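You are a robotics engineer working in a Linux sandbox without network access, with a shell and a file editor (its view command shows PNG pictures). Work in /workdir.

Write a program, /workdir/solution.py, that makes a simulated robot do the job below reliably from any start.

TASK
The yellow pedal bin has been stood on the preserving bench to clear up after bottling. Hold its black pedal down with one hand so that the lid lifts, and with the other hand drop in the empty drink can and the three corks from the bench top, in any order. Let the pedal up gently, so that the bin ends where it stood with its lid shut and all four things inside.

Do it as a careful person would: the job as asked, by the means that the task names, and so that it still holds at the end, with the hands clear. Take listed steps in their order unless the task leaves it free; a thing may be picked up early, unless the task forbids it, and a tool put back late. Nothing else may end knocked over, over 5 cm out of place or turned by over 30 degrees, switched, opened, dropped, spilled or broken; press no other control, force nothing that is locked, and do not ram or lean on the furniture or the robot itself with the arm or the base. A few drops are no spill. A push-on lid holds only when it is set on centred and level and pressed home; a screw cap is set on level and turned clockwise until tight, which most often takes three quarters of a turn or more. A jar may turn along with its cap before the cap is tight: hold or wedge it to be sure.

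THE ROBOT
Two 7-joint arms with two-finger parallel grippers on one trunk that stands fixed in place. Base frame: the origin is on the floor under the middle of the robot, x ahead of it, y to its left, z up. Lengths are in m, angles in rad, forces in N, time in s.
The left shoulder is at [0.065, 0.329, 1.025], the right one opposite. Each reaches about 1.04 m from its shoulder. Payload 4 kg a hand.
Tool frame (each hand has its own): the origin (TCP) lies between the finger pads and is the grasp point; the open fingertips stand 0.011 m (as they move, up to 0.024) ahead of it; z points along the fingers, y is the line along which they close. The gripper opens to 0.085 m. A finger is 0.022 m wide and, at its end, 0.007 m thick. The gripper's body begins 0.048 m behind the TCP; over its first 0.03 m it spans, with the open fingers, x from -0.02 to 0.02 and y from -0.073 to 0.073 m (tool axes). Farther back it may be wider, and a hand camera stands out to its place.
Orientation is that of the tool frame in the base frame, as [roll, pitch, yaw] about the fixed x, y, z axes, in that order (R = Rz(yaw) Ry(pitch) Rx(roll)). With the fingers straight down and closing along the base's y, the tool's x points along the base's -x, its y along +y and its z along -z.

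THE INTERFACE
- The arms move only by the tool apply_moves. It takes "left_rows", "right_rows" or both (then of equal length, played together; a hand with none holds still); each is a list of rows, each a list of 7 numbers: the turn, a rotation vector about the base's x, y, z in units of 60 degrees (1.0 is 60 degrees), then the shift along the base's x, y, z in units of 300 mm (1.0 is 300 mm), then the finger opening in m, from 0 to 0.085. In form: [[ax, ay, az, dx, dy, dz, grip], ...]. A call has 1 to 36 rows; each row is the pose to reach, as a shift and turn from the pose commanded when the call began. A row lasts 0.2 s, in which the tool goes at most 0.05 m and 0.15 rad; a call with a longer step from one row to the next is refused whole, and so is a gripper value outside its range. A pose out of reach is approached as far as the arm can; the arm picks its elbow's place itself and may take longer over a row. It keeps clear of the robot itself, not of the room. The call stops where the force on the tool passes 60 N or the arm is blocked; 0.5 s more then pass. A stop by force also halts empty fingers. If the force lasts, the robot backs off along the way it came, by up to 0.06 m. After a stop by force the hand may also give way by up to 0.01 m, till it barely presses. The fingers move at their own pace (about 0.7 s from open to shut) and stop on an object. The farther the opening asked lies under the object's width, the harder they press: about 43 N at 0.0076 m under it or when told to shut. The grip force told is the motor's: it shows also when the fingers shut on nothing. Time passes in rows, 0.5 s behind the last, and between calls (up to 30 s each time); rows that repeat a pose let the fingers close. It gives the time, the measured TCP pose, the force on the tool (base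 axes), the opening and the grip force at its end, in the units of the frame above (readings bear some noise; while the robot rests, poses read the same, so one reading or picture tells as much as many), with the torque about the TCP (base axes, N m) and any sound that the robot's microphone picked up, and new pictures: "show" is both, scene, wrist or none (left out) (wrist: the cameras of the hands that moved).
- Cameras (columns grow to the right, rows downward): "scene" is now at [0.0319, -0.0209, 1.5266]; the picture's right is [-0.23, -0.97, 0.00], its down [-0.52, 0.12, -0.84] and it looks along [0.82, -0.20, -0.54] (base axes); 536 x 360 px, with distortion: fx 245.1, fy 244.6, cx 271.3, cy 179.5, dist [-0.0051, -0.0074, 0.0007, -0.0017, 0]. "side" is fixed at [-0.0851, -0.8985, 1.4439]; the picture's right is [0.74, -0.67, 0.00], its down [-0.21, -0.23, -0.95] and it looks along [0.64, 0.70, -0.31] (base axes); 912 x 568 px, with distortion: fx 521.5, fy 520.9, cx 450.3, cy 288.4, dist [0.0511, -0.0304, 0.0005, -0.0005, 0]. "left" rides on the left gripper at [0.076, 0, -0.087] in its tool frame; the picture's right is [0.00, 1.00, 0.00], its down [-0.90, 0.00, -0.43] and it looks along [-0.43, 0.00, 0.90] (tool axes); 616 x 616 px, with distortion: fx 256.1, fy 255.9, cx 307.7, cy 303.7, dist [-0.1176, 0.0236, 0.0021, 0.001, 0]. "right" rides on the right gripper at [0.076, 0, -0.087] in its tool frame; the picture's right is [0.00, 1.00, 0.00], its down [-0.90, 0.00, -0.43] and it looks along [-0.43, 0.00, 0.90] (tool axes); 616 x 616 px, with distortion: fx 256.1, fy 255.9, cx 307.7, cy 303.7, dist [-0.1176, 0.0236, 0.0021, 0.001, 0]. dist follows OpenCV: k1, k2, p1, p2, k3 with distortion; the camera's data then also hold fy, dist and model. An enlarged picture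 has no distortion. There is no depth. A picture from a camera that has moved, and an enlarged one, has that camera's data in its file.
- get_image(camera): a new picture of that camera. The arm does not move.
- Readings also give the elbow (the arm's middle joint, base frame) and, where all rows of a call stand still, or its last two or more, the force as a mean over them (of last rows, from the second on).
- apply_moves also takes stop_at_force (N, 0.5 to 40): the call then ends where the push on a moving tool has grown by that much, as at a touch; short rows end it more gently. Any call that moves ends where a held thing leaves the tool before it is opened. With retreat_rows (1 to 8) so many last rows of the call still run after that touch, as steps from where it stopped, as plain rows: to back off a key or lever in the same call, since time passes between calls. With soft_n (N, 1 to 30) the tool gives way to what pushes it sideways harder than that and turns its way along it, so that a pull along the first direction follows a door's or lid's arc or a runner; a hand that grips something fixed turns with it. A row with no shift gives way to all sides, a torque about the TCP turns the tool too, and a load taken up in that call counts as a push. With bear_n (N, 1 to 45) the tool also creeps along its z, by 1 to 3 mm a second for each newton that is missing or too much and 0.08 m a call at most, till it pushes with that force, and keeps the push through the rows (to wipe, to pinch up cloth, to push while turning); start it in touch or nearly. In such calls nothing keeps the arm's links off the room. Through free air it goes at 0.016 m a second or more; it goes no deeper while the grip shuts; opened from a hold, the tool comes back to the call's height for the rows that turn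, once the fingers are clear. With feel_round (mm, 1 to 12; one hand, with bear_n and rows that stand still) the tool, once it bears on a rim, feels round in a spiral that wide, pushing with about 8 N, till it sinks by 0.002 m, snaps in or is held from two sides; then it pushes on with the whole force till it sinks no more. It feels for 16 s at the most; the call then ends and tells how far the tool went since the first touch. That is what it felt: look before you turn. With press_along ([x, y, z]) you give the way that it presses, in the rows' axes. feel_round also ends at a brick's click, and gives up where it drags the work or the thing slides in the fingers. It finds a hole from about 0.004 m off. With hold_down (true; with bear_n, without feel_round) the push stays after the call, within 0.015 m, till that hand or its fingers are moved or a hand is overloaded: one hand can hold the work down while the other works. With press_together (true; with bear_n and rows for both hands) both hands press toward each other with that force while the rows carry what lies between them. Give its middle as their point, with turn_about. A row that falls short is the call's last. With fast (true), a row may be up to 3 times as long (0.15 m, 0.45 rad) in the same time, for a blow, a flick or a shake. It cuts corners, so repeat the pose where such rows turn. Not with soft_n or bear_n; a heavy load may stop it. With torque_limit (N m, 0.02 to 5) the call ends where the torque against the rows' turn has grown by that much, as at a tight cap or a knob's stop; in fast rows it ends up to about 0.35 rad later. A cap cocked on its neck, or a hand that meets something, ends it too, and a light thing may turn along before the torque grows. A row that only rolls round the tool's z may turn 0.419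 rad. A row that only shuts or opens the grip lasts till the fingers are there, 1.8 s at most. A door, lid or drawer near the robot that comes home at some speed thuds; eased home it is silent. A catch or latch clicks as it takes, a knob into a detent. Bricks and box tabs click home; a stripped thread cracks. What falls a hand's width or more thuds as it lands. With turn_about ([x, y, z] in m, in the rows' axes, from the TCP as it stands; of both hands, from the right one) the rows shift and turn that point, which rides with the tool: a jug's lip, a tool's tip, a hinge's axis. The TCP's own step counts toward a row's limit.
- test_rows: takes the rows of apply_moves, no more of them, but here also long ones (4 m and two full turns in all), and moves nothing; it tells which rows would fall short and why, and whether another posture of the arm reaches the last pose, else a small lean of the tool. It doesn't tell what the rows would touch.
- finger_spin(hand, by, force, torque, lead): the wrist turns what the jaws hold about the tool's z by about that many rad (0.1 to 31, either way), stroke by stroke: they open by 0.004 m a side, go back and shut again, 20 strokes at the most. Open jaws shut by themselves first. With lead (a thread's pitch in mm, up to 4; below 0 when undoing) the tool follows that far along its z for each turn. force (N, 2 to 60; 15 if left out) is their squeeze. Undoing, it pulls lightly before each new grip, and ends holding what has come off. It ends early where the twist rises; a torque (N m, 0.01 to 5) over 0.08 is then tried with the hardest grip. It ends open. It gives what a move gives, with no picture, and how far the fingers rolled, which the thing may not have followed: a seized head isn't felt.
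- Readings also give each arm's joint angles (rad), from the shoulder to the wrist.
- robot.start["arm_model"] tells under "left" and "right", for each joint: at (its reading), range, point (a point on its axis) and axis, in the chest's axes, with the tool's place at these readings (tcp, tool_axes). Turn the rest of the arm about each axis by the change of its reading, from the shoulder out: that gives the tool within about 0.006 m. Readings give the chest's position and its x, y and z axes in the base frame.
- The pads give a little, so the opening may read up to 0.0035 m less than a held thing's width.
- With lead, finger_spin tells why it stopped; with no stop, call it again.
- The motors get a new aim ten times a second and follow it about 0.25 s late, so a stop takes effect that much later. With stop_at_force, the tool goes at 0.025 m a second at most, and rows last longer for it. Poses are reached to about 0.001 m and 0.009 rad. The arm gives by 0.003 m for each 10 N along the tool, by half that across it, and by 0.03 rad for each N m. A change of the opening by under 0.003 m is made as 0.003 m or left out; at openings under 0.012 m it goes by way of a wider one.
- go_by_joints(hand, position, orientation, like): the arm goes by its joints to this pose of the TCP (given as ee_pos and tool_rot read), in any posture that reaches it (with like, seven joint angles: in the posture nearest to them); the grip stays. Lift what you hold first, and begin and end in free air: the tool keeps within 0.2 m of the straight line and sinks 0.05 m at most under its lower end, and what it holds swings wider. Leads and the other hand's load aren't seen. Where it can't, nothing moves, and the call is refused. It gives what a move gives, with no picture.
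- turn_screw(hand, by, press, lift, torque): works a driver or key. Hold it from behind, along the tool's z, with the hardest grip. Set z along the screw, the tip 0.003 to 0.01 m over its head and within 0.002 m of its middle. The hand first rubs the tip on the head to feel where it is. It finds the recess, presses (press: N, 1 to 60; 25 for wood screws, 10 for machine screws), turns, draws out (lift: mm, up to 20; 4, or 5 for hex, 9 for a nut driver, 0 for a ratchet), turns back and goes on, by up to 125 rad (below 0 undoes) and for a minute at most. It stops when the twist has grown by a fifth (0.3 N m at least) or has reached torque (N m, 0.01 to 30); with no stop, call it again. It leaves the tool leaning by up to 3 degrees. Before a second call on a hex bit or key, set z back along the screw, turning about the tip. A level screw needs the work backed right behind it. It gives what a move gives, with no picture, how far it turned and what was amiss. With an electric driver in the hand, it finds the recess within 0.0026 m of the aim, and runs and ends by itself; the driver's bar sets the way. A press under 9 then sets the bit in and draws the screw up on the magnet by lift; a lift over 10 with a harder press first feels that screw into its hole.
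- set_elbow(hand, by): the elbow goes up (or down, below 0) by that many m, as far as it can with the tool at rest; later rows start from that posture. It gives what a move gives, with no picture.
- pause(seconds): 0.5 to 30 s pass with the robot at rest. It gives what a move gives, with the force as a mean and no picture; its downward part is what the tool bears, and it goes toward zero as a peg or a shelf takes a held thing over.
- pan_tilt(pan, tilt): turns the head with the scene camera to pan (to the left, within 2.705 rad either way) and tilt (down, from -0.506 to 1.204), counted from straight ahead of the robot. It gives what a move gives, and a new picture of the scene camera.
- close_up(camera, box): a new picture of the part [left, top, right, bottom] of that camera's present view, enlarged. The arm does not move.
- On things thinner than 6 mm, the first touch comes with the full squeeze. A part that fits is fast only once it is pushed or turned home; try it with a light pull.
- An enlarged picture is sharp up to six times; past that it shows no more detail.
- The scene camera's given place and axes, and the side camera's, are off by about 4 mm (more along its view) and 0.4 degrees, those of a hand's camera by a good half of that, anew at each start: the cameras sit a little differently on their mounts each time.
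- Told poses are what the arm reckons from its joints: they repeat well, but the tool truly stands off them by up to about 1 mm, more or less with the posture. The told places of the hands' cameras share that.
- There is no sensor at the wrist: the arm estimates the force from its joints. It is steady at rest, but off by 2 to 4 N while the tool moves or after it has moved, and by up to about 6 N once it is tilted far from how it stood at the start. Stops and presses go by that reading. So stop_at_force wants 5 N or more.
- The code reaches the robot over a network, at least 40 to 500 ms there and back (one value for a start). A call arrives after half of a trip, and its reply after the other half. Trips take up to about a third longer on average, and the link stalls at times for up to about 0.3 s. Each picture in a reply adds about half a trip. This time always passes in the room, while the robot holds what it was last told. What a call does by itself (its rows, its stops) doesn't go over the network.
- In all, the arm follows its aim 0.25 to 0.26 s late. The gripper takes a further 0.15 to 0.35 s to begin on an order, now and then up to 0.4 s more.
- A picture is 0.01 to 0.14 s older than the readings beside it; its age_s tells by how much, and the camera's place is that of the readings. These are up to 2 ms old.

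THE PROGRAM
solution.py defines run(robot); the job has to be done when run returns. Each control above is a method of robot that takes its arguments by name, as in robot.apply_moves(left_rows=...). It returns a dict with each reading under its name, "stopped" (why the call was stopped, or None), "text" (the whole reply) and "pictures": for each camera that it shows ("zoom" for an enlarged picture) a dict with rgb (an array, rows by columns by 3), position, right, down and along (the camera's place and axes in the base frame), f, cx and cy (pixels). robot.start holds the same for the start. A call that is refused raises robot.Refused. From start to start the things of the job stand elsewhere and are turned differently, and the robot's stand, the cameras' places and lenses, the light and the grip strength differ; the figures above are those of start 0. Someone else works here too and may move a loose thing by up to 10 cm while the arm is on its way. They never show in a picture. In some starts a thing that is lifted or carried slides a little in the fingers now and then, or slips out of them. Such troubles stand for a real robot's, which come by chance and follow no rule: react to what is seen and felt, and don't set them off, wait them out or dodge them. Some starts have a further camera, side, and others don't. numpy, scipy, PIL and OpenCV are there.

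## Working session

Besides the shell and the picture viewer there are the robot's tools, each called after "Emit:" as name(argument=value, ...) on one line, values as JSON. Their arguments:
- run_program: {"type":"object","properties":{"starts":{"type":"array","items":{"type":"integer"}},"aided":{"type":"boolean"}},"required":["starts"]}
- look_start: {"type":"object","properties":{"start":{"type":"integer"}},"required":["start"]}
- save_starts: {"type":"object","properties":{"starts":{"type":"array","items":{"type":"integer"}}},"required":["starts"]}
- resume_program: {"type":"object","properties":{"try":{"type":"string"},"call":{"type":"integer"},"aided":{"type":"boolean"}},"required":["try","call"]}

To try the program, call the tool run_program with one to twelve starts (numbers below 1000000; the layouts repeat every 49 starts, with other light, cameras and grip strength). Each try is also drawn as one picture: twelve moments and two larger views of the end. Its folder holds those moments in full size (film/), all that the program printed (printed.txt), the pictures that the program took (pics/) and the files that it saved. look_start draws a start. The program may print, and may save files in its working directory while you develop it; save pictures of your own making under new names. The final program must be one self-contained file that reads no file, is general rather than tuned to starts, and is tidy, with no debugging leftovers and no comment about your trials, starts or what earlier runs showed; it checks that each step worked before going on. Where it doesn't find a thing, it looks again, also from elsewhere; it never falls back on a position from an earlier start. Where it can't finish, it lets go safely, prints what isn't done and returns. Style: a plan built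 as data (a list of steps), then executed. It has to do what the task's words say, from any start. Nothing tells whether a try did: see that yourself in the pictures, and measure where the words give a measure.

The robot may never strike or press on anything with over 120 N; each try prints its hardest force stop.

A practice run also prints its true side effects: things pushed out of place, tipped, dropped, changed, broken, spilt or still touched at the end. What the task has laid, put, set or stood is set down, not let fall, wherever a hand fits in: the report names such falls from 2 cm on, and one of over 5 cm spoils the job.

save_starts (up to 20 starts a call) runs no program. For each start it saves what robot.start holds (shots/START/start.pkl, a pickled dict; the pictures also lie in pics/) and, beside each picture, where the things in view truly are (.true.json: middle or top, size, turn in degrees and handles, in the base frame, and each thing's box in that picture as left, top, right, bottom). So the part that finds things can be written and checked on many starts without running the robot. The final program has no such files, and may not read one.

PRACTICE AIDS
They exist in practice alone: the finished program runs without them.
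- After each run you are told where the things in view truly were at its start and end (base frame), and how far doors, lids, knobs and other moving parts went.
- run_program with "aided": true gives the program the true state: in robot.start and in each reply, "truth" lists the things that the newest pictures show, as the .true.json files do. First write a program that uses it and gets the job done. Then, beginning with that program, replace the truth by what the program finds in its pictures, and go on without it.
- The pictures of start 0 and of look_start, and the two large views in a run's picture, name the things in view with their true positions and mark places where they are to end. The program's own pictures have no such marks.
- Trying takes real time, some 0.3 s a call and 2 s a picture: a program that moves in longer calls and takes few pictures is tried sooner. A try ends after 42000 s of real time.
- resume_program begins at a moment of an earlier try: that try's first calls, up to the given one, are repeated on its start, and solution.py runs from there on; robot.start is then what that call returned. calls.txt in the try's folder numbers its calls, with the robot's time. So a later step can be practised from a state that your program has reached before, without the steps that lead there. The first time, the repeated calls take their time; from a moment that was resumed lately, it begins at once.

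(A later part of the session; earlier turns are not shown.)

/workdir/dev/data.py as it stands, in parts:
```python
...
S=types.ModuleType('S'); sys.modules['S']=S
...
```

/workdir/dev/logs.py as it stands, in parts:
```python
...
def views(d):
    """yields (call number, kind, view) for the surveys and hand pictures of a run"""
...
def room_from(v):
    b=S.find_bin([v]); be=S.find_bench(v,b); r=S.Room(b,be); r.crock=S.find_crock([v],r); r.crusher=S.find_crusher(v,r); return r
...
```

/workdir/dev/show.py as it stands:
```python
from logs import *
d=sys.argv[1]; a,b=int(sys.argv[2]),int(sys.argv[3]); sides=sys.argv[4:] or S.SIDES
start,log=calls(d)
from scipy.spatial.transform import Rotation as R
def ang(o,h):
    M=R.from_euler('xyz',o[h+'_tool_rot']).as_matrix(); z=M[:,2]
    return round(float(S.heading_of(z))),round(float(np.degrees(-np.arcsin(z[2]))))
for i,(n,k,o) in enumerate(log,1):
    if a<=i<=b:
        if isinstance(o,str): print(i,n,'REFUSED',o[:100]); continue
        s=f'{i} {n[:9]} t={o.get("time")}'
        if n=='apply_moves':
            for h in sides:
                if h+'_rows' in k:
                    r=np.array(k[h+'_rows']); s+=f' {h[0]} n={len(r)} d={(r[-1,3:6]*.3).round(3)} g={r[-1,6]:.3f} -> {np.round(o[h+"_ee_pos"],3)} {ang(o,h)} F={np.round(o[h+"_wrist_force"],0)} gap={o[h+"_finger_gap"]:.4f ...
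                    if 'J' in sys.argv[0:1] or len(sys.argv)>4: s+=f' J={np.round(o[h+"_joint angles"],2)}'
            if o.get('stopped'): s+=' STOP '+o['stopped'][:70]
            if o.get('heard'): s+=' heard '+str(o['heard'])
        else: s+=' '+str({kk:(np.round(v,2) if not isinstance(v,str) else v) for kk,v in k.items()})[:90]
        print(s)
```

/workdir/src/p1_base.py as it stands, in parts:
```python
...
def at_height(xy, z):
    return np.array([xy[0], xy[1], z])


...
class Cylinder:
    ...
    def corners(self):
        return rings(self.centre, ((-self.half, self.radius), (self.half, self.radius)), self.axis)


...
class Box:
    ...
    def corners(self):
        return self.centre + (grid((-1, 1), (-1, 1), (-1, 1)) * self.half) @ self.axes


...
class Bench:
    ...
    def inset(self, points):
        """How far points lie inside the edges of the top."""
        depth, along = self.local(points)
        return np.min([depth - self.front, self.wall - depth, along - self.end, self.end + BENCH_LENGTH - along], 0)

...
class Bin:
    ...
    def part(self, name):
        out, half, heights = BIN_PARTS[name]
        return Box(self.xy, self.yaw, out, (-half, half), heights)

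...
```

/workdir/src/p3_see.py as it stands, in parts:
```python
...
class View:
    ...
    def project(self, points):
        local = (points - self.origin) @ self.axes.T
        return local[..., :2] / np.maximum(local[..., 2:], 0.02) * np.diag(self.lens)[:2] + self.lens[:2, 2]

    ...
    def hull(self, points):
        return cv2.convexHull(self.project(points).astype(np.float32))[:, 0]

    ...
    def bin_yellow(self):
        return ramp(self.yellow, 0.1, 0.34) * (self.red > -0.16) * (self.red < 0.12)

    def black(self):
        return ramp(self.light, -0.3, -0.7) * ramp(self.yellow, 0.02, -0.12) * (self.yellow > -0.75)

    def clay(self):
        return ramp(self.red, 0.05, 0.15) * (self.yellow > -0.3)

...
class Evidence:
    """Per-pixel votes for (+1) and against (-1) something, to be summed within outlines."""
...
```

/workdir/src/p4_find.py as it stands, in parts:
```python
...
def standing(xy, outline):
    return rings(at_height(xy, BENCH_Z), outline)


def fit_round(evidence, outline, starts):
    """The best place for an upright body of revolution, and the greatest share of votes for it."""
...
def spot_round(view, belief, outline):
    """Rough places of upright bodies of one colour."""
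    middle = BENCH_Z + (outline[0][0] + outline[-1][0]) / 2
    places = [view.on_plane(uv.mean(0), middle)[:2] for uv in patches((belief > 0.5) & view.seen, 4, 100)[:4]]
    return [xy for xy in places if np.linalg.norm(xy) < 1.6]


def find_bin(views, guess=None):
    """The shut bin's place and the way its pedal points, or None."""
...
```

```bash
cd /workdir/dev && cat > t_yaw.py <<'E'
from logs import *
d=sys.argv[1]; which=eval(sys.argv[2])
V=list(views(d)); groups=[]
for i,(n,k,f) in enumerate(V):
    if k=='bin':
        g=[(n,k,f)]
        for j in (1,2):
            if i+j<len(V) and V[i+j][1] in S.SIDES and V[i+j][0]-n<=3: g.append(V[i+j])
        groups.append(g)
sv=[f for n,k,f in V if k=='survey'][0](); b0=S.find_bin([sv]); print('survey',b0)
rows=[]
for w in which:
    g=groups[w]; vs=[f() for n,k,f in g]; b=S.find_bin(vs,b0)
    print(w,g[0][0],b.xy,round(b.yaw),[round(S.find_bin([v],b0).yaw) if S.find_bin([v],b0) else None for v in vs])
    tiles=[]
    for v in vs:
        o=v.rgb.copy(); m=(v.black()>0.5)&v.seen; o[m]=(255,0,255); o[~v.seen]//=2
        for name in S.BIN_PARTS: cv2.polylines(o,[np.int32(v.hull(b.part(name).corners()))],True,(0,255,255),1)
        if not v.on_hand:
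            c=v.project(S.at_height(b.xy,1.05)).astype(int); o=o[max(c[1]-200,0):c[1]+200,max(c[0]-200,0):c[0]+200]
        tiles.append(cv2.resize(o,(500,500)))
    while len(tiles)<3: tiles.append(np.zeros_like(tiles[0]))
    rows.append(np.hstack(tiles))
cv2.imwrite('../view/a.png',np.vstack(rows)[...,::-1])
E
python3 t_yaw.py 019_start36 "[0,1,2]"
```

```text
survey Bin(xy=array([ 0.956, -0.188]), yaw=-87.93454240519925, is_open=False, rough=True)
0 35 [ 0.941 -0.184] 30 [178, None, None]
1 42 [ 0.949 -0.183] -100 [170, None, None]
2 51 [ 0.954 -0.179] -87 [-92, None, None]
```

View /workdir/view/a.png

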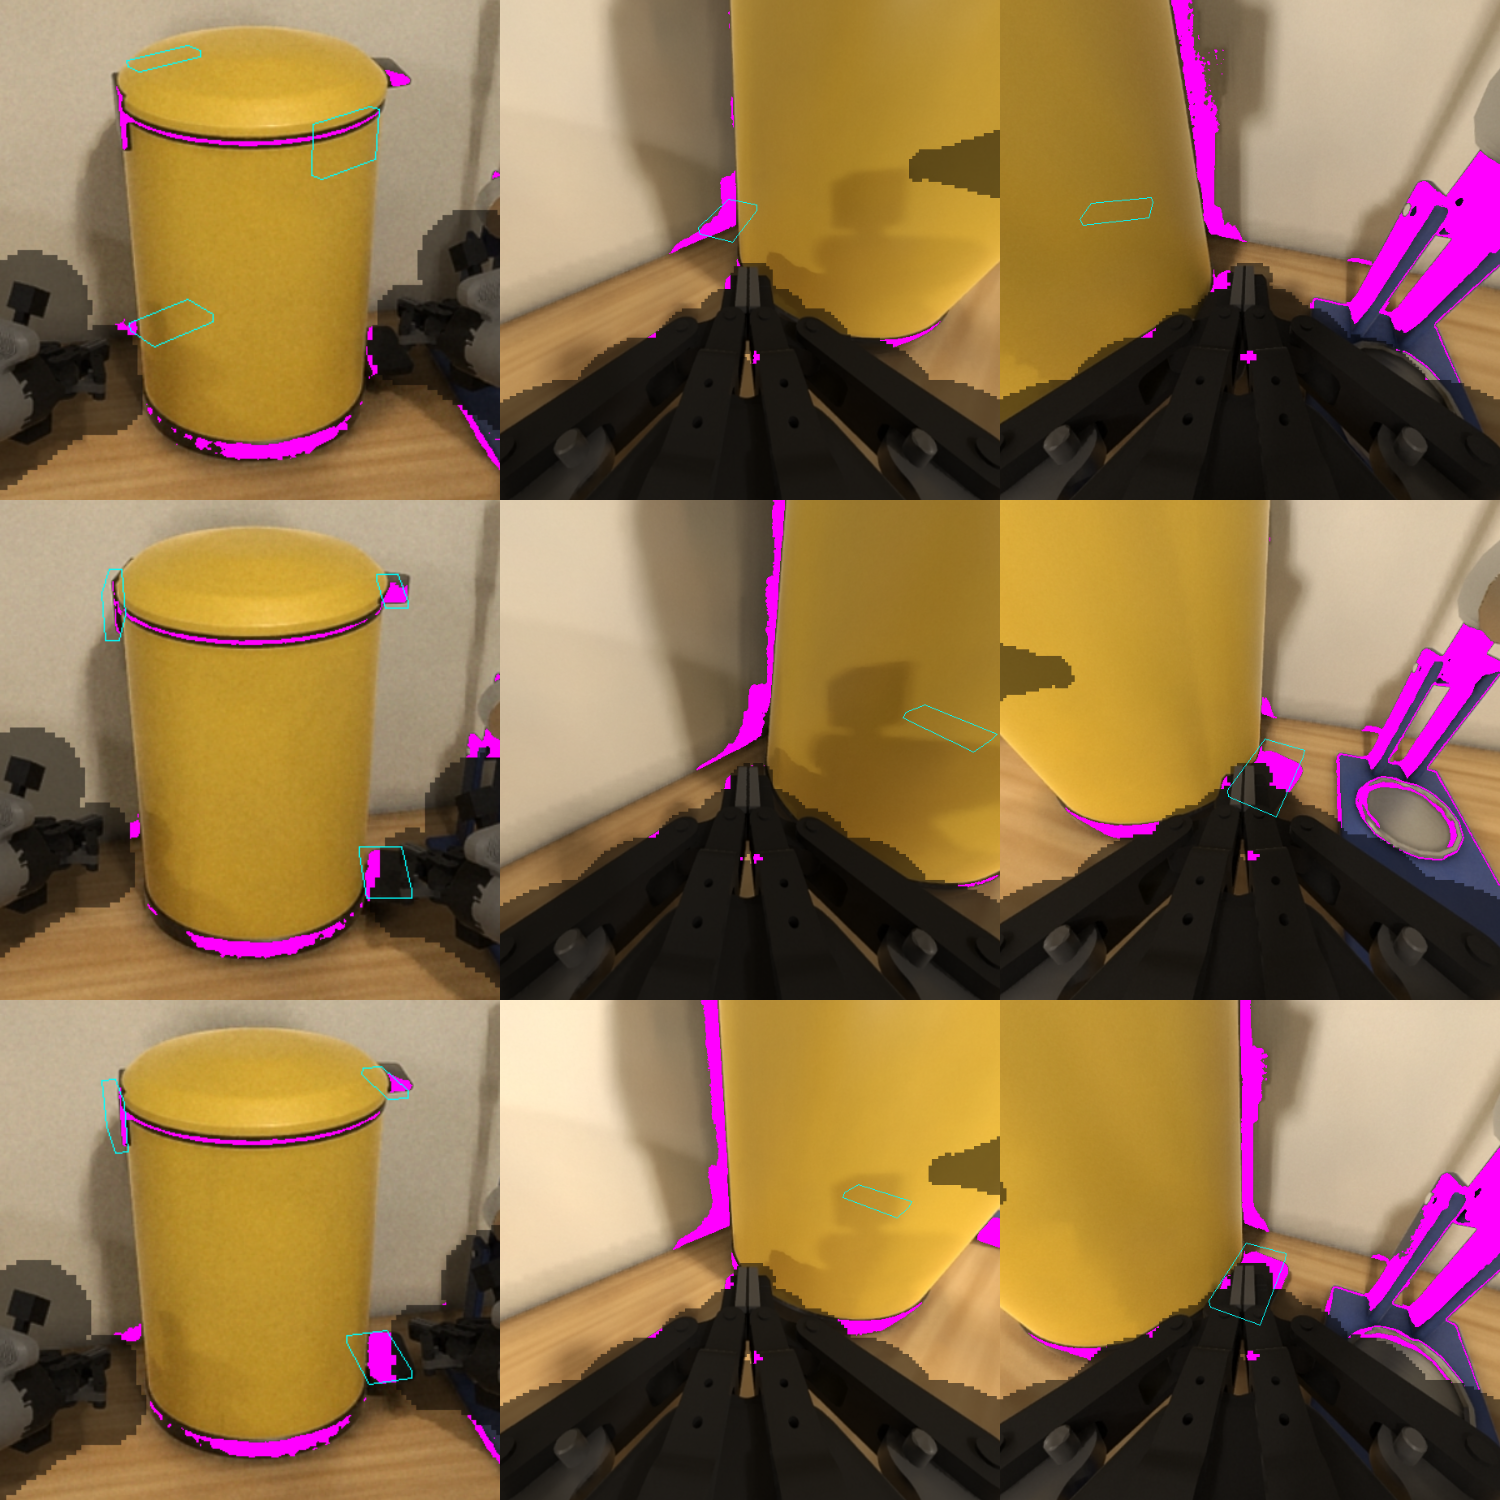

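```bash
cd /workdir/dev && cat > t_crock2.py <<'E'
from logs import *
S.trace=lambda *a:None
tiles=[]
for d in sys.argv[1:]:
    V=list(views(d)); sv=[f for n,k,f in V if k=='survey'][0](); room=room_from(sv)
    lv=[f for n,k,f in V if k=='left'][0](); lv.on_hand=False
    for v in (sv,lv):
        starts=[xy for xy in S.spot_round(v,v.clay(),S.CROCK_POT) if room.bench.inset(S.at_height(xy,0))>0]
        xy,share=S.fit_round([S.Evidence(v,v.clay(),v.bin_yellow()<.5)],S.CROCK_POT,starts)
        print(d,xy,round(share,2))
        o=v.rgb.copy(); o[~v.seen]//=2
        if xy is not None:
            h=v.hull(S.standing(xy,S.CROCK_POT)); m=np.zeros(o.shape[:2],np.uint8); cv2.fillConvexPoly(m,np.int32(h),1); m=m>0
            print('   red',np.percentile(v.red[m],[10,30,50,70,90]),'yellow',np.percentile(v.yellow[m],[10,50,90]),'light',np.percentile(v.light[m],[10,50,90]))
            c=h.mean(0).astype(int); r=int(np.ptp(h,axis=0).max()*.9)
            o2=np.uint8(np.dstack([v.clay()*255]*3)); 
            for q in (o,o2): cv2.polylines(q,[np.int32(h)],True,(0,255,255),1)
            crop=lambda q:cv2.resize(cv2.copyMakeBorder(q,r,r,r,r,0)[c[1]:c[1]+2*r,c[0]:c[0]+2*r],(200,200))
            tiles.append(np.hstack([crop(o),crop(o2)]))
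        else: tiles.append(np.hstack([cv2.resize(o,(400,200))]))
cv2.imwrite('../view/a.png',np.vstack([np.hstack(tiles[i:i+4]) for i in range(0,len(tiles),4)])[...,::-1])
E
python3 t_crock2.py 019_start1 019_start22 019_start6 019_start4 019_start19 019_start33 019_start36 019_start43
```

```text
019_start1 None 0.0
019_start1 [0.357 0.896] 0.27
   red [0.096 0.141 0.172 0.19  0.211] yellow [-0.038  0.157  0.321] light [-0.689 -0.53  -0.301]Traceback (most recent call last):
  File "/workdir/dev/t_crock2.py", line 19, in <module>
    tiles.append(np.hstack([crop(o),crop(o2)]))
                            ~~~~^^^
  File "/workdir/dev/t_crock2.py", line 18, in <lambda>
    crop=lambda q:cv2.resize(cv2.copyMakeBorder(q,r,r,r,r,0)[c[1]:c[1]+2*r,c[0]:c[0]+2*r],(200,200))
                  ~~~~~~~~~~^^^^^^^^^^^^^^^^^^^^^^^^^^^^^^^^^^^^^^^^^^^^^^^^^^^^^^^^^^^^^^^^^^^^^^^^
cv2.error: OpenCV(4.12.0) /io/opencv/modules/imgproc/src/resize.cpp:4208: error: (-215:Assertion failed) !ssize.empty() in function 'resize'
```

View /workdir/view/a.png

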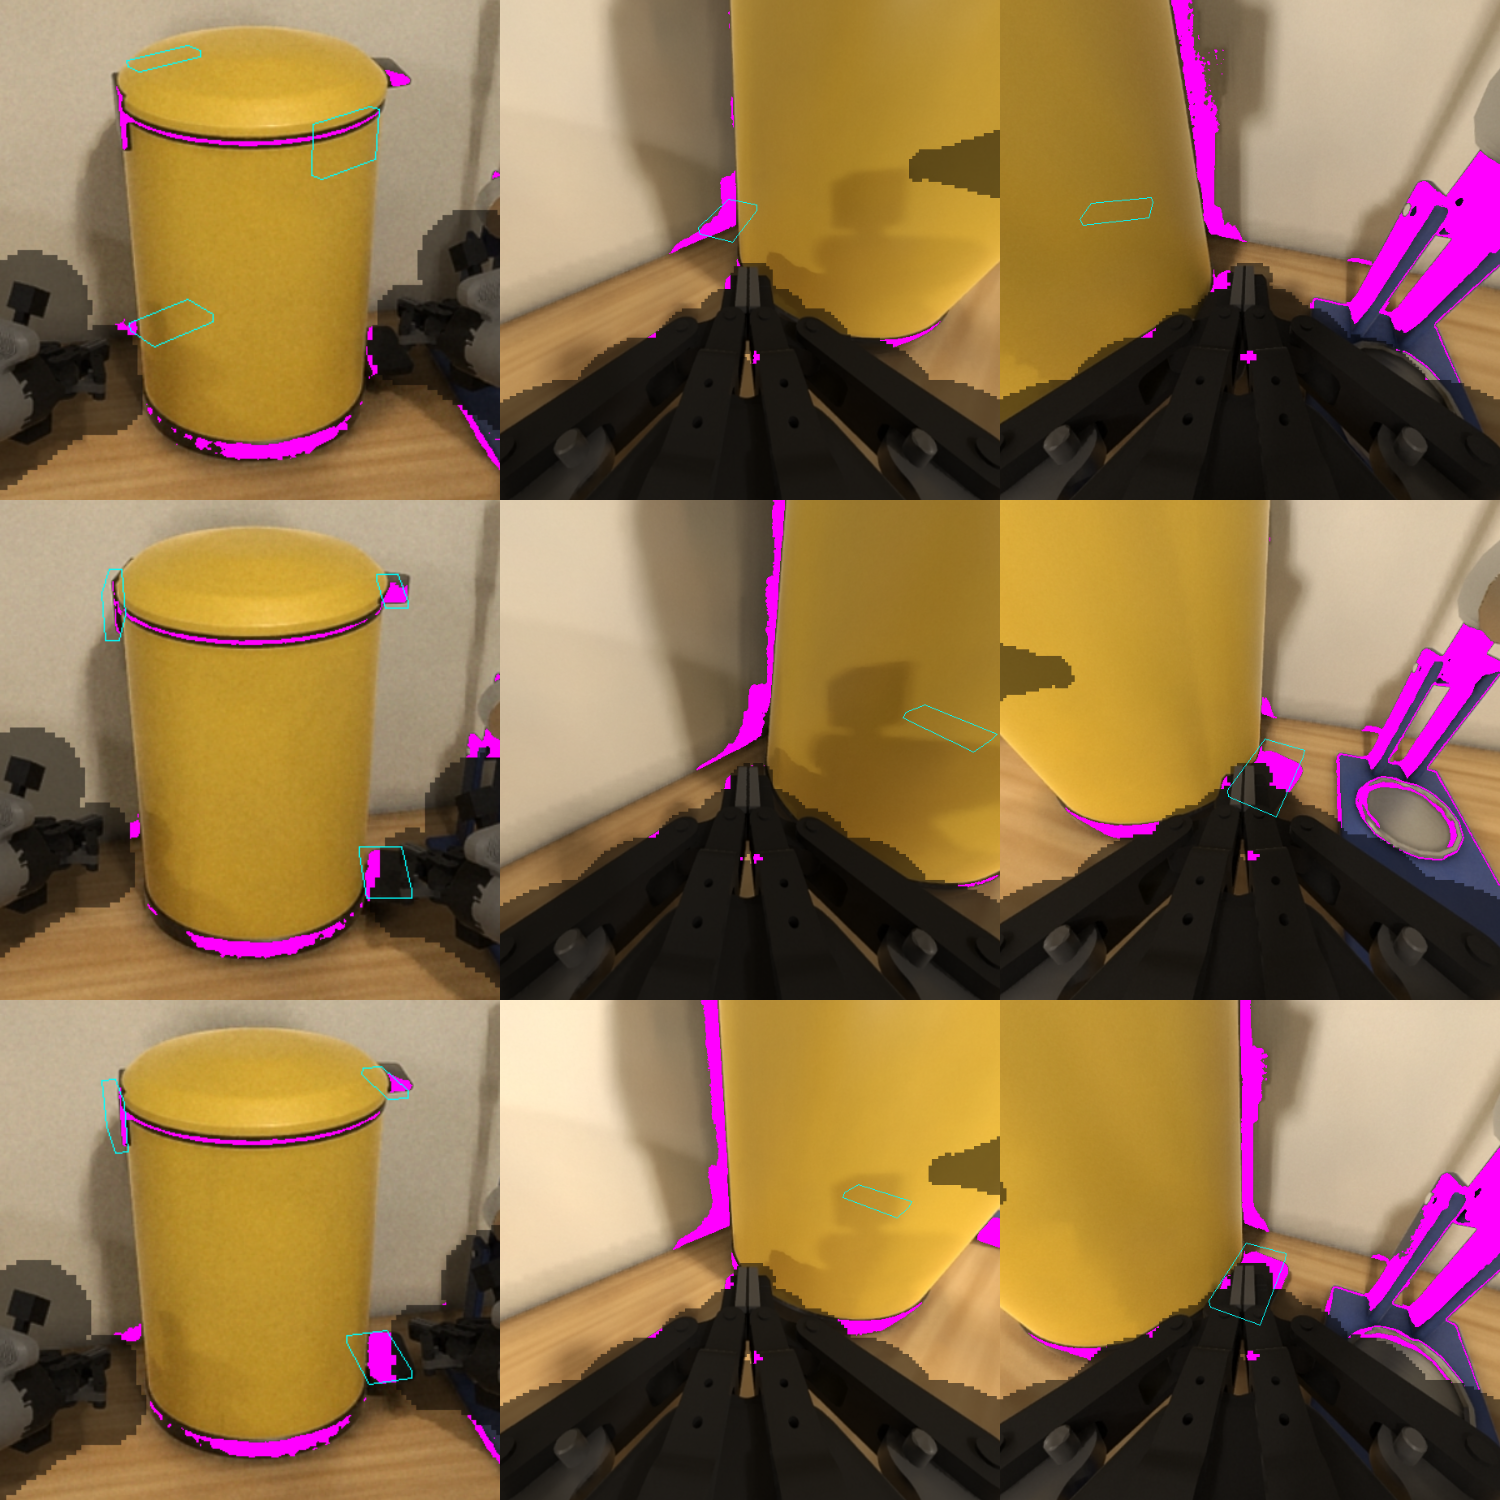

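```bash
cd /workdir/dev && sed -i 's/c=h.mean(0).astype(int); r=int(np.ptp(h,axis=0).max()\*.9)/r=int(np.ptp(h,axis=0).max()*.9); c=np.clip(h.mean(0).astype(int),0,None)/' t_crock2.py && python3 t_crock2.py 019_start1 019_start22 019_start6 019_start4 019_start19 019_start33 019_start36 019_start43 && cp ../view/a.png ../view/b.png
```

```text
019_start1 None 0.0
019_start1 [0.357 0.896] 0.27
   red [0.096 0.141 0.172 0.19  0.211] yellow [-0.038  0.157  0.321] light [-0.689 -0.53  -0.301]
019_start22 None 0.0
019_start22 [0.395 0.936] 0.35
   red [0.085 0.143 0.171 0.19  0.207] yellow [-0.101  0.12   0.272] light [-0.507 -0.338 -0.152]
019_start6 [0.915 0.409] 0.19
   red [-0.07  -0.02   0.097  0.155  0.203] yellow [-0.176  0.219  0.553] light [-0.86  -0.25   0.369]
019_start6 [0.943 0.429] 0.34
   red [-0.069  0.097  0.148  0.186  0.218] yellow [-0.292  0.051  0.326] light [-0.815 -0.334  0.138]
019_start4 [0.889 0.438] 0.43
   red [-0.025  0.11   0.165  0.189  0.213] yellow [-0.235  0.126  0.368] light [-0.835 -0.393  0.027]
019_start4 [0.891 0.429] 0.28
   red [0.005 0.104 0.158 0.188 0.209] yellow [-0.191  0.119  0.294] light [-0.531 -0.347 -0.036]
019_start19 [0.913 0.393] 0.4
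   red [-0.006  0.109  0.151  0.181  0.205] yellow [-0.225  0.115  0.342] light [-0.784 -0.331  0.034]
019_start19 [0.89  0.379] 0.28
   red [-0.005  0.103  0.147  0.182  0.207] yellow [-0.212  0.082  0.275] light [-0.556 -0.243  0.079]
019_start33 [0.93 0.34] 0.29
   red [-0.088  0.09   0.14   0.166  0.193] yellow [-0.277  0.1    0.307] light [-0.803 -0.322  0.183]
019_start33 [0.936 0.327] 0.26
   red [-0.103  0.081  0.138  0.175  0.205] yellow [-0.303  0.032  0.249] light [-0.746 -0.3    0.261]
019_start36 [0.949 0.337] 0.4
   red [-0.048  0.108  0.156  0.184  0.211] yellow [-0.26   0.11   0.319] light [-0.802 -0.341  0.112]
019_start36 [0.946 0.328] 0.27
   red [-0.047  0.088  0.137  0.172  0.208] yellow [-0.253  0.057  0.249] light [-0.739 -0.33   0.064]
019_start43 [0.962 0.41 ] 0.38
   red [0.01  0.1   0.148 0.178 0.21 ] yellow [-0.197  0.124  0.388] light [-0.855 -0.355 -0.004]
019_start43 [0.945 0.374] 0.33
   red [-0.102  0.096  0.147  0.179  0.204] yellow [-0.299  0.043  0.273] light [-0.834 -0.438  0.093]
```

View /workdir/view/b.png

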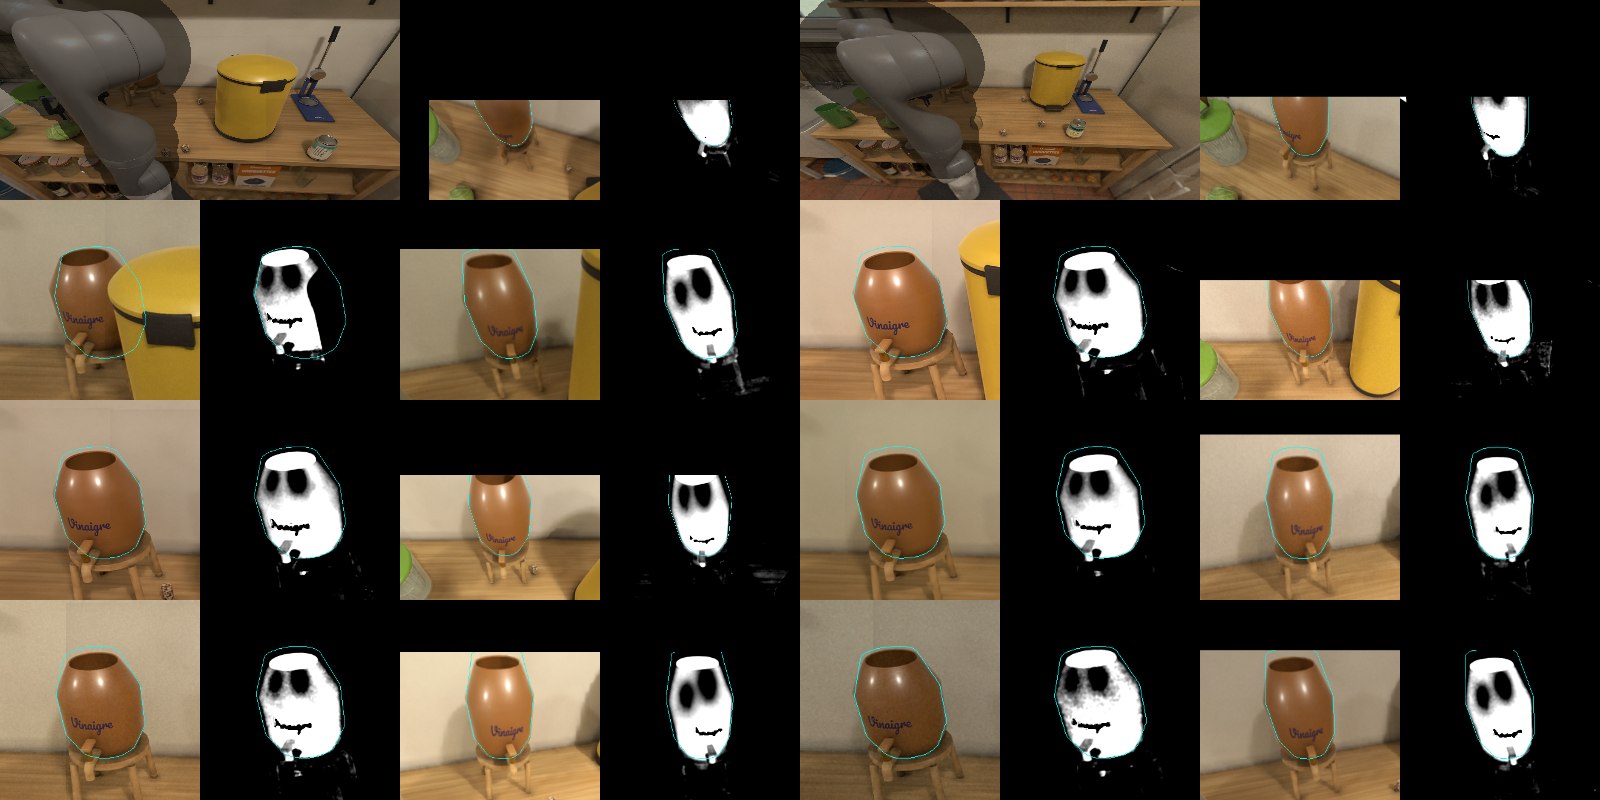

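View /workdir/runs/019_start1/pics/018_left.png

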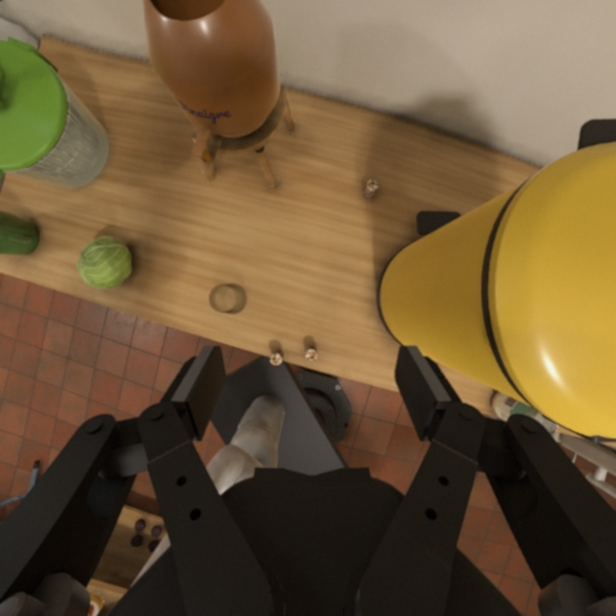

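```bash
cd /workdir && for s in 1 19 22 4; do echo "=== $s"; awk '/step ease_pedal_up/{f=1} /step park/{f=0} f||/^press /' runs/019_start$s/trace.txt | cut -c1-90 | head -60; done
```

```text
=== 1
step ease_pedal_up [] 105.6
step ease_pedal_up [] 206.1
step ease_pedal_up [] 407.3
press 0.9316 0.894 [1.7 3.1 1.8]
press 0.9269 0.894 [0.2 1.8 2.3]
press 0.9249 0.894 [0.5 2.  4.9]
press 0.9247 0.894 [ 0.  -0.7 10.1]
press 0.9244 0.894 [-1.4 -3.2 15.4]
press 0.9203 0.894 [-1.8 -4.5 14.1]
press 0.9147 0.894 [-3.8 -5.9 15.1]
press 0.9073 0.894 [ 0.4 -2.  13.8]
press 0.9005 0.894 [ 1.4 -0.6 11.5]
press 0.8968 0.894 [ 0.6 -1.1 14.1]
press 0.8966 0.894 [-0.4 -3.5 19.5]
step ease_pedal_up [] 780.5
ease 0.028100000000000014 [-0.4 -1.7 16.8]
ease 0.028000000000000025 [ 0.1 -0.2 13.5]
ease 0.027899999999999925 [ 0.7  0.9 11.2]
ease 0.027799999999999936 [2.7 3.6 7.5]
ease 0.027699999999999947 [0.2 3.9 5.2]
ease 0.02739999999999998 [-0.2  2.8  6.1]
ease 0.0252 [0.5 1.1 5.2]
ease 0.020100000000000007 [-0.1  0.2  6.6]
ease 0.016000000000000014 [-2.8 -2.9  7.7]
ease 0.011900000000000022 [-3.  -2.8 10.4]
ease 0.008499999999999952 [-2.5 -2.3 11. ]
ease 0.005499999999999949 [-2.2 -2.5 11.5]
   [ 444 apply_moves 813.7 None ['heard: thud'] ]
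ease 0.0013999999999999568 [-1.2 -0.6 10.2]
ease -9.999999999998899e-05 [-0.4  0.9  7. ]
ease -0.00019999999999997797 [0.  2.6 4. ]
ease -0.000300000000000078 [-0.2  2.3  3.5]
ease -0.0022999999999999687 [-0.7  1.8  0.7]
=== 19
press 0.9341 0.8968557521937308 [0.1 3.1 1.2]
press 0.9293 0.8968557521937308 [-0.1  1.9  1. ]
press 0.9275 0.8968557521937308 [-0.8  1.4  5.2]
press 0.9273 0.8968557521937308 [-2.8  0.6 11.6]
press 0.9258 0.8968557521937308 [-4.2  0.7 15.4]
press 0.9205 0.8968557521937308 [-4.7  1.6 14.4]
press 0.9143 0.8968557521937308 [-3.1  2.5 13.1]
press 0.9077 0.8968557521937308 [-1.9  2.9 11.1]
press 0.9013 0.8968557521937308 [-1.2  3.5  8.4]
press 0.8989 0.8968557521937308 [-2.4  3.7 12.5]
press 0.8987 0.8968557521937308 [-5.   2.2 19.5]
step ease_pedal_up [] 295.7
ease 0.028200000000000114 [-4.3  2.3 15. ]
ease 0.028100000000000125 [-2.9  2.8 11.1]
ease 0.028000000000000025 [-1.5  3.4  7.2]
ease 0.027900000000000036 [-0.7  3.6  4.6]
ease 0.027800000000000047 [0.2 3.8 3.4]
ease 0.025800000000000045 [-0.4  3.2  3.9]
ease 0.021400000000000086 [-1.7  1.3  5.7]
ease 0.017400000000000082 [-2.8  1.1  6.7]
ease 0.013600000000000056 [-2.8  1.4  7.8]
ease 0.010200000000000098 [-2.3  1.   8.4]
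ease 0.007000000000000117 [-2.3  1.2  9. ]
ease 0.0033000000000000806 [-2.2  1.2  9.3]
   [ 166 apply_moves 329.1 None ['heard: thud'] ]
ease 0.000500000000000056 [-1.1  1.5  6.5]
ease -0.0006999999999999229 [0.1 2.1 2.8]
ease -0.0007999999999999119 [ 0.4  2.5 -0.6]
ease -0.0016999999999999238 [ 0.7  3.5 -0.4]
press 0.9348 0.8968557521937308 [0.8 3.  1.9]
press 0.9297 0.8968557521937308 [0.1 3.1 1.8]
press 0.9275 0.8968557521937308 [-1.2  2.4  4.9]
press 0.9274 0.8968557521937308 [-3.2  1.6 11.2]
press 0.9258 0.8968557521937308 [-4.   1.  14.9]
press 0.9204 0.8968557521937308 [-3.   0.1 13.1]
press 0.9139 0.8968557521937308 [-2.   0.1 11.4]
press 0.9075 0.8968557521937308 [-1.3  0.6  9.4]
press 0.9008 0.8968557521937308 [-1.5  1.4  7.3]
press 0.8985 0.8968557521937308 [-2.9  1.6 12.3]
press 0.8983 0.8968557521937308 [-5.5 -0.3 19.1]
step ease_pedal_up [] 494.4
ease 0.028100000000000014 [-1.2  2.  14.5]
ease 0.028000000000000025 [ 0.3  2.5 10.8]
ease 0.027700000000000058 [1.3 2.8 7.9]
ease 0.027700000000000058 [1.9 3.7 4. ]
ease 0.027599999999999958 [2.1 2.4 2.2]
ease 0.026599999999999957 [1.1 2.  3.2]
ease 0.023399999999999976 [0.5 1.8 3.8]
ease 0.019499999999999962 [0.  0.9 4.9]
ease 0.016000000000000014 [-0.5  0.7  6.2]
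ease 0.012399999999999967 [-0.7  0.6  6.6]
ease 0.008399999999999963 [-1.3  0.5  7.4]
ease 0.005199999999999982 [-1.6  0.3  8.1]
ease 0.0017000000000000348 [-1.5  0.2  7.9]
ease -0.0010000000000000009 [-0.5  0.5  4.7]
ease -0.0010999999999999899 [0.8 0.8 1.2]
ease -0.0011999999999999789 [ 0.3  2.4 -1.5]
ease -0.0029000000000000137 [-0.4  2.9 -1.2]
press 0.9356 0.8968557521937308 [ 1.4  1.  -0.3]
press 0.93 0.8968557521937308 [ 1.2  2.4 -0.6]
=== 22
press 0.9314 0.894 [0.2 1.  1.6]
press 0.926 0.894 [0.8 1.  1. ]
press 0.9251 0.894 [-1.2 -0.6  5.2]
press 0.9249 0.894 [-1.9 -1.6  8.6]
press 0.9247 0.894 [-2.3 -2.6 11.8]
press 0.9246 0.894 [-3.9 -3.9 15.2]
press 0.9228 0.894 [-4.3 -4.  16.5]
press 0.9185 0.894 [-3.  -2.5 16.3]
press 0.9115 0.894 [-2.1 -1.3 15.9]
press 0.9016 0.894 [ 0.3  0.9 11.9]
press 0.8966 0.894 [-1.4 -1.4 11. ]
press 0.8965 0.894 [-3.8 -3.7 14.7]
step ease_pedal_up [] 353.3
ease 0.028000000000000025 [-0.9 -0.5 12.7]
ease 0.027900000000000036 [ 0.3  1.  10.5]
ease 0.027900000000000036 [1.5 2.  8.3]
ease 0.027799999999999936 [1.1 1.9 6.6]
ease 0.027799999999999936 [1.7 2.9 5.3]
ease 0.027599999999999958 [1.3 1.8 4.1]
ease 0.027599999999999958 [2.2 2.1 3. ]
ease 0.02729999999999999 [1.2 0.9 3.6]
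ease 0.02410000000000001 [-0.9 -0.2  5.7]
ease 0.018100000000000005 [-1.9 -0.6  9.4]
ease 0.011299999999999977 [-3.  -2.7 11.8]
ease 0.006800000000000028 [-2.  -1.3 13. ]
ease 0.0018000000000000238 [-1.2 -0.9 12. ]
ease -0.00029999999999996696 [ 0.1  0.2 10.2]
ease -0.00040000000000006697 [0.9 1.4 8. ]
ease -0.000500000000000056 [1.4 2.1 6.3]
ease -0.000500000000000056 [0.4 1.4 5.4]
ease -0.0006000000000000449 [0.2 1.6 2.4]
ease -0.0028000000000000247 [1.7 0.7 2. ]
=== 4
press 0.9319 0.894 [ 2.6  0.3 -0.9]
press 0.9266 0.894 [ 2.9  0.1 -1. ]
press 0.9242 0.894 [2.1 0.  1.4]
press 0.924 0.894 [-0.4 -1.3  5.3]
press 0.9239 0.894 [-2.3 -2.   9.1]
press 0.9237 0.894 [-4.2 -2.7 12.9]
press 0.9201 0.894 [-5.1 -2.  13.6]
press 0.9145 0.894 [-4.6 -2.5 13.6]
press 0.9067 0.894 [-3.9 -2.8 10.7]
press 0.8976 0.894 [-3.  -0.1  7.1]
press 0.896 0.894 [-3.1 -0.7  8.9]
press 0.8958 0.894 [-3.6 -1.  12.7]
step ease_pedal_up [] 329.2
ease 0.027900000000000036 [-0.1  0.1 10.7]
ease 0.027900000000000036 [1.3 0.9 8.1]
ease 0.027800000000000047 [2.7 1.5 5.9]
ease 0.027700000000000058 [3.9 2.  3.6]
ease 0.027700000000000058 [4.  1.9 2.2]
ease 0.02760000000000007 [3.5 1.1 0.3]
ease 0.02750000000000008 [2.  0.  0.2]
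ease 0.027000000000000024 [-0.3 -0.2  2.5]
ease 0.02220000000000011 [-0.1 -1.6  4.5]
ease 0.016800000000000037 [-0.7 -2.8  6.3]
ease 0.011500000000000066 [-1.5 -3.   7.7]
ease 0.007600000000000051 [-1.6 -3.1  8.3]
ease 0.0039000000000000146 [-2.  -3.3  9. ]
ease 0.000200000000000089 [-0.7 -2.7  6.6]
ease -9.999999999998899e-05 [ 0.4 -2.   4.3]
ease -0.00019999999999997797 [ 1.1 -1.6  2.8]
ease -0.00019999999999997797 [ 2.1 -0.5 -1. ]
ease -0.00029999999999996696 [ 2.2 -0.4 -1.8]
```

```bash
cd /workdir/dev && python3 show.py 019_start19 112 150 left | cut -c1-260
```

```text
112 apply_mov t=212.6 l n=2 d=[0. 0. 0.] g=0.048 -> [ 0.686 -0.051  1.274] (-5, 0) F=[ 2.  6. -0.] gap=0.0488 gf=0 J=[ 0.85  0.47  0.01  1.51  1.96  0.85 -2.13] heard thud
113 apply_mov t=214.5 l n=6 d=[-0.069  0.005 -0.   ] g=0.048 -> [ 0.616 -0.046  1.274] (-4, 0) F=[ 4.  4. -0.] gap=0.0488 gf=0 J=[ 0.93  0.37 -0.03  1.67  1.93  0.98 -2.15]
114 go_by_joi t=216.8 {'hand': 'left', 'position': array([ 0.56, -0.06,  1.29]), 'orientation': array([ 2.96, -1
115 go_by_joi t=218.4 {'hand': 'left', 'position': array([ 0.54, -0.07,  1.3 ]), 'orientation': array([ 2.96, -1
116 go_by_joi t=221.2 {'hand': 'left', 'position': array([0.5 , 0.08, 1.2 ]), 'orientation': array([ 3.  , -1.33
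117 go_by_joi t=222.6 {'hand': 'left', 'position': array([0.49, 0.13, 1.17]), 'orientation': array([ 3.02, -1.36
118 go_by_joi t=225.3 {'hand': 'left', 'position': array([0.62, 0.19, 1.09]), 'orientation': array([ 3.12, -1.01
119 go_by_joi t=230.2 {'hand': 'left', 'position': array([0.69, 0.22, 1.05]), 'orientation': array([ 3.13, -0.8 
120 go_by_joi t=232.6 {'hand': 'left', 'position': array([0.79, 0.27, 0.98]), 'orientation': array([ 3.14, -0.52
121 get_image t=None {'camera': 'left'}
122 apply_mov t=234.3 l n=4 d=[ 0.022 -0.    -0.034] g=0.048 -> [0.815 0.268 0.956] (-4, 59) F=[-10.   2.   8.] gap=0.0492 gf=1 J=[ 0.08  0.8  -0.    1.09  0.02  0.72 -0.02]
123 apply_mov t=235.8 l n=6 d=[ 0.032 -0.001 -0.06 ] g=0.048 -> [0.822 0.268 0.955] (-2, 60) F=[ 1.  2. -1.] gap=0.0488 gf=0 J=[ 0.09  0.82  0.    1.04  0.03  0.75 -0.03] STOP stopped in row 2 (left hand): the force on the tool changed by as much
124 apply_mov t=237.0
125 apply_mov t=238.2
126 apply_mov t=239.7 l n=4 d=[-0.024  0.003  0.027] g=0.048 -> [0.796 0.271 0.982] (-5, 60) F=[ 0.  4. -2.] gap=0.0488 gf=0 J=[ 0.07  0.74 -0.02  1.11  0.02  0.77 -0.  ]
127 apply_mov t=240.9
128 go_by_joi t=245.2 {'hand': 'left', 'position': array([0.8 , 0.31, 0.97]), 'orientation': array([ 3.14, -0.65
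129 get_image t=None {'camera': 'left'}
130 apply_mov t=246.9 l n=4 d=[ 0.019 -0.014 -0.034] g=0.048 -> [0.823 0.298 0.955] (-43, 51) F=[-10.   0.  10.] gap=0.0480 gf=0 J=[-0.18  0.9  -0.04  0.96 -0.62  0.93  1.24]
131 apply_mov t=248.2 l n=3 d=[-0.018  0.016  0.019] g=0.048 -> [0.804 0.314 0.952] (-49, 53) F=[ 2. -1. -9.] gap=0.0480 gf=0 J=[-0.21  0.92 -0.04  0.92 -0.61  1.05  1.21]
132 go_by_joi t=252.0 {'hand': 'left', 'position': array([0.78, 0.29, 0.98]), 'orientation': array([-3.12, -0.71
133 go_by_joi t=256.4 {'hand': 'left', 'position': array([0.78, 0.27, 0.97]), 'orientation': array([-3.12, -0.82
134 go_by_joi t=261.4 {'hand': 'left', 'position': array([0.77, 0.26, 0.95]), 'orientation': array([-3.13, -0.95
135 go_by_joi t=263.0 {'hand': 'left', 'position': array([0.76, 0.24, 0.94]), 'orientation': array([ 3.14, -1.05
136 get_image t=None {'camera': 'left'}
137 apply_mov t=265.4 l n=4 d=[ 0.033  0.009 -0.019] g=0.048 -> [0.792 0.25  0.922] (15, 30) F=[ 2.  4. -3.] gap=0.0488 gf=0 J=[ 0.31  0.79  0.    1.67  2.06  0.55 -2.45]
138 apply_mov t=268.4 l n=5 d=[ 0.05   0.013 -0.03 ] g=0.048 -> [0.842 0.262 0.892] (15, 30) F=[2. 5. 1.] gap=0.0488 gf=0 J=[ 0.28  0.92  0.03  1.5   2.05  0.5  -2.41]
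139 apply_mov t=270.5 l n=2 d=[0. 0. 0.] g=0.018 -> [0.843 0.263 0.892] (15, 30) F=[ 2.  4. -1.] gap=0.0236 gf=22 J=[ 0.28  0.92  0.03  1.5   2.05  0.5  -2.41]
140 apply_mov t=272.6 l n=4 d=[-0.017 -0.005  0.039] g=0.018 -> [0.825 0.258 0.931] (16, 30) F=[ 3.  4. -1.] gap=0.0236 gf=16 J=[ 0.3   0.82  0.04  1.54  1.92  0.48 -2.3 ]
141 apply_mov t=274.6 l n=3 d=[ 0.017  0.005 -0.02 ] g=0.018 -> [0.842 0.262 0.911] (15, 30) F=[ 3.  4. -2.] gap=0.0236 gf=16 J=[ 0.27  0.88  0.03  1.5   2.01  0.48 -2.35]
142 apply_mov t=276.3 l n=2 d=[-0.    0.   -0.02] g=0.018 -> [0.843 0.263 0.896] (15, 30) F=[1. 3. 1.] gap=0.0236 gf=17 J=[ 0.27  0.91  0.03  1.5   2.06  0.49 -2.42] STOP stopped in row 2 (left hand): the force on the tool changed by as much
143 apply_mov t=277.6
144 apply_mov t=278.8
145 apply_mov t=280.0
146 apply_mov t=281.4 l n=2 d=[0. 0. 0.] g=0.048 -> [0.842 0.262 0.895] (15, 30) F=[ 1.  5. -1.] gap=0.0484 gf=0 J=[ 0.28  0.91  0.04  1.5   2.04  0.49 -2.41]
147 apply_mov t=283.9 l n=9 d=[-0.084 -0.023  0.046] g=0.048 -> [0.759 0.24  0.941] (15, 30) F=[ 2.  4. -0.] gap=0.0484 gf=0 J=[ 0.35  0.71  0.01  1.76  2.03  0.59 -2.45]
148 get_image t=None {'camera': 'left'}
149 go_by_joi t=287.2 {'hand': 'left', 'position': array([0.63, 0.31, 0.99]), 'orientation': array([ 3.14, -0.8 
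150 go_by_joi t=289.7 {'hand': 'left', 'position': array([0.53, 0.37, 1.02]), 'orientation': array([ 3.14, -0.61
```

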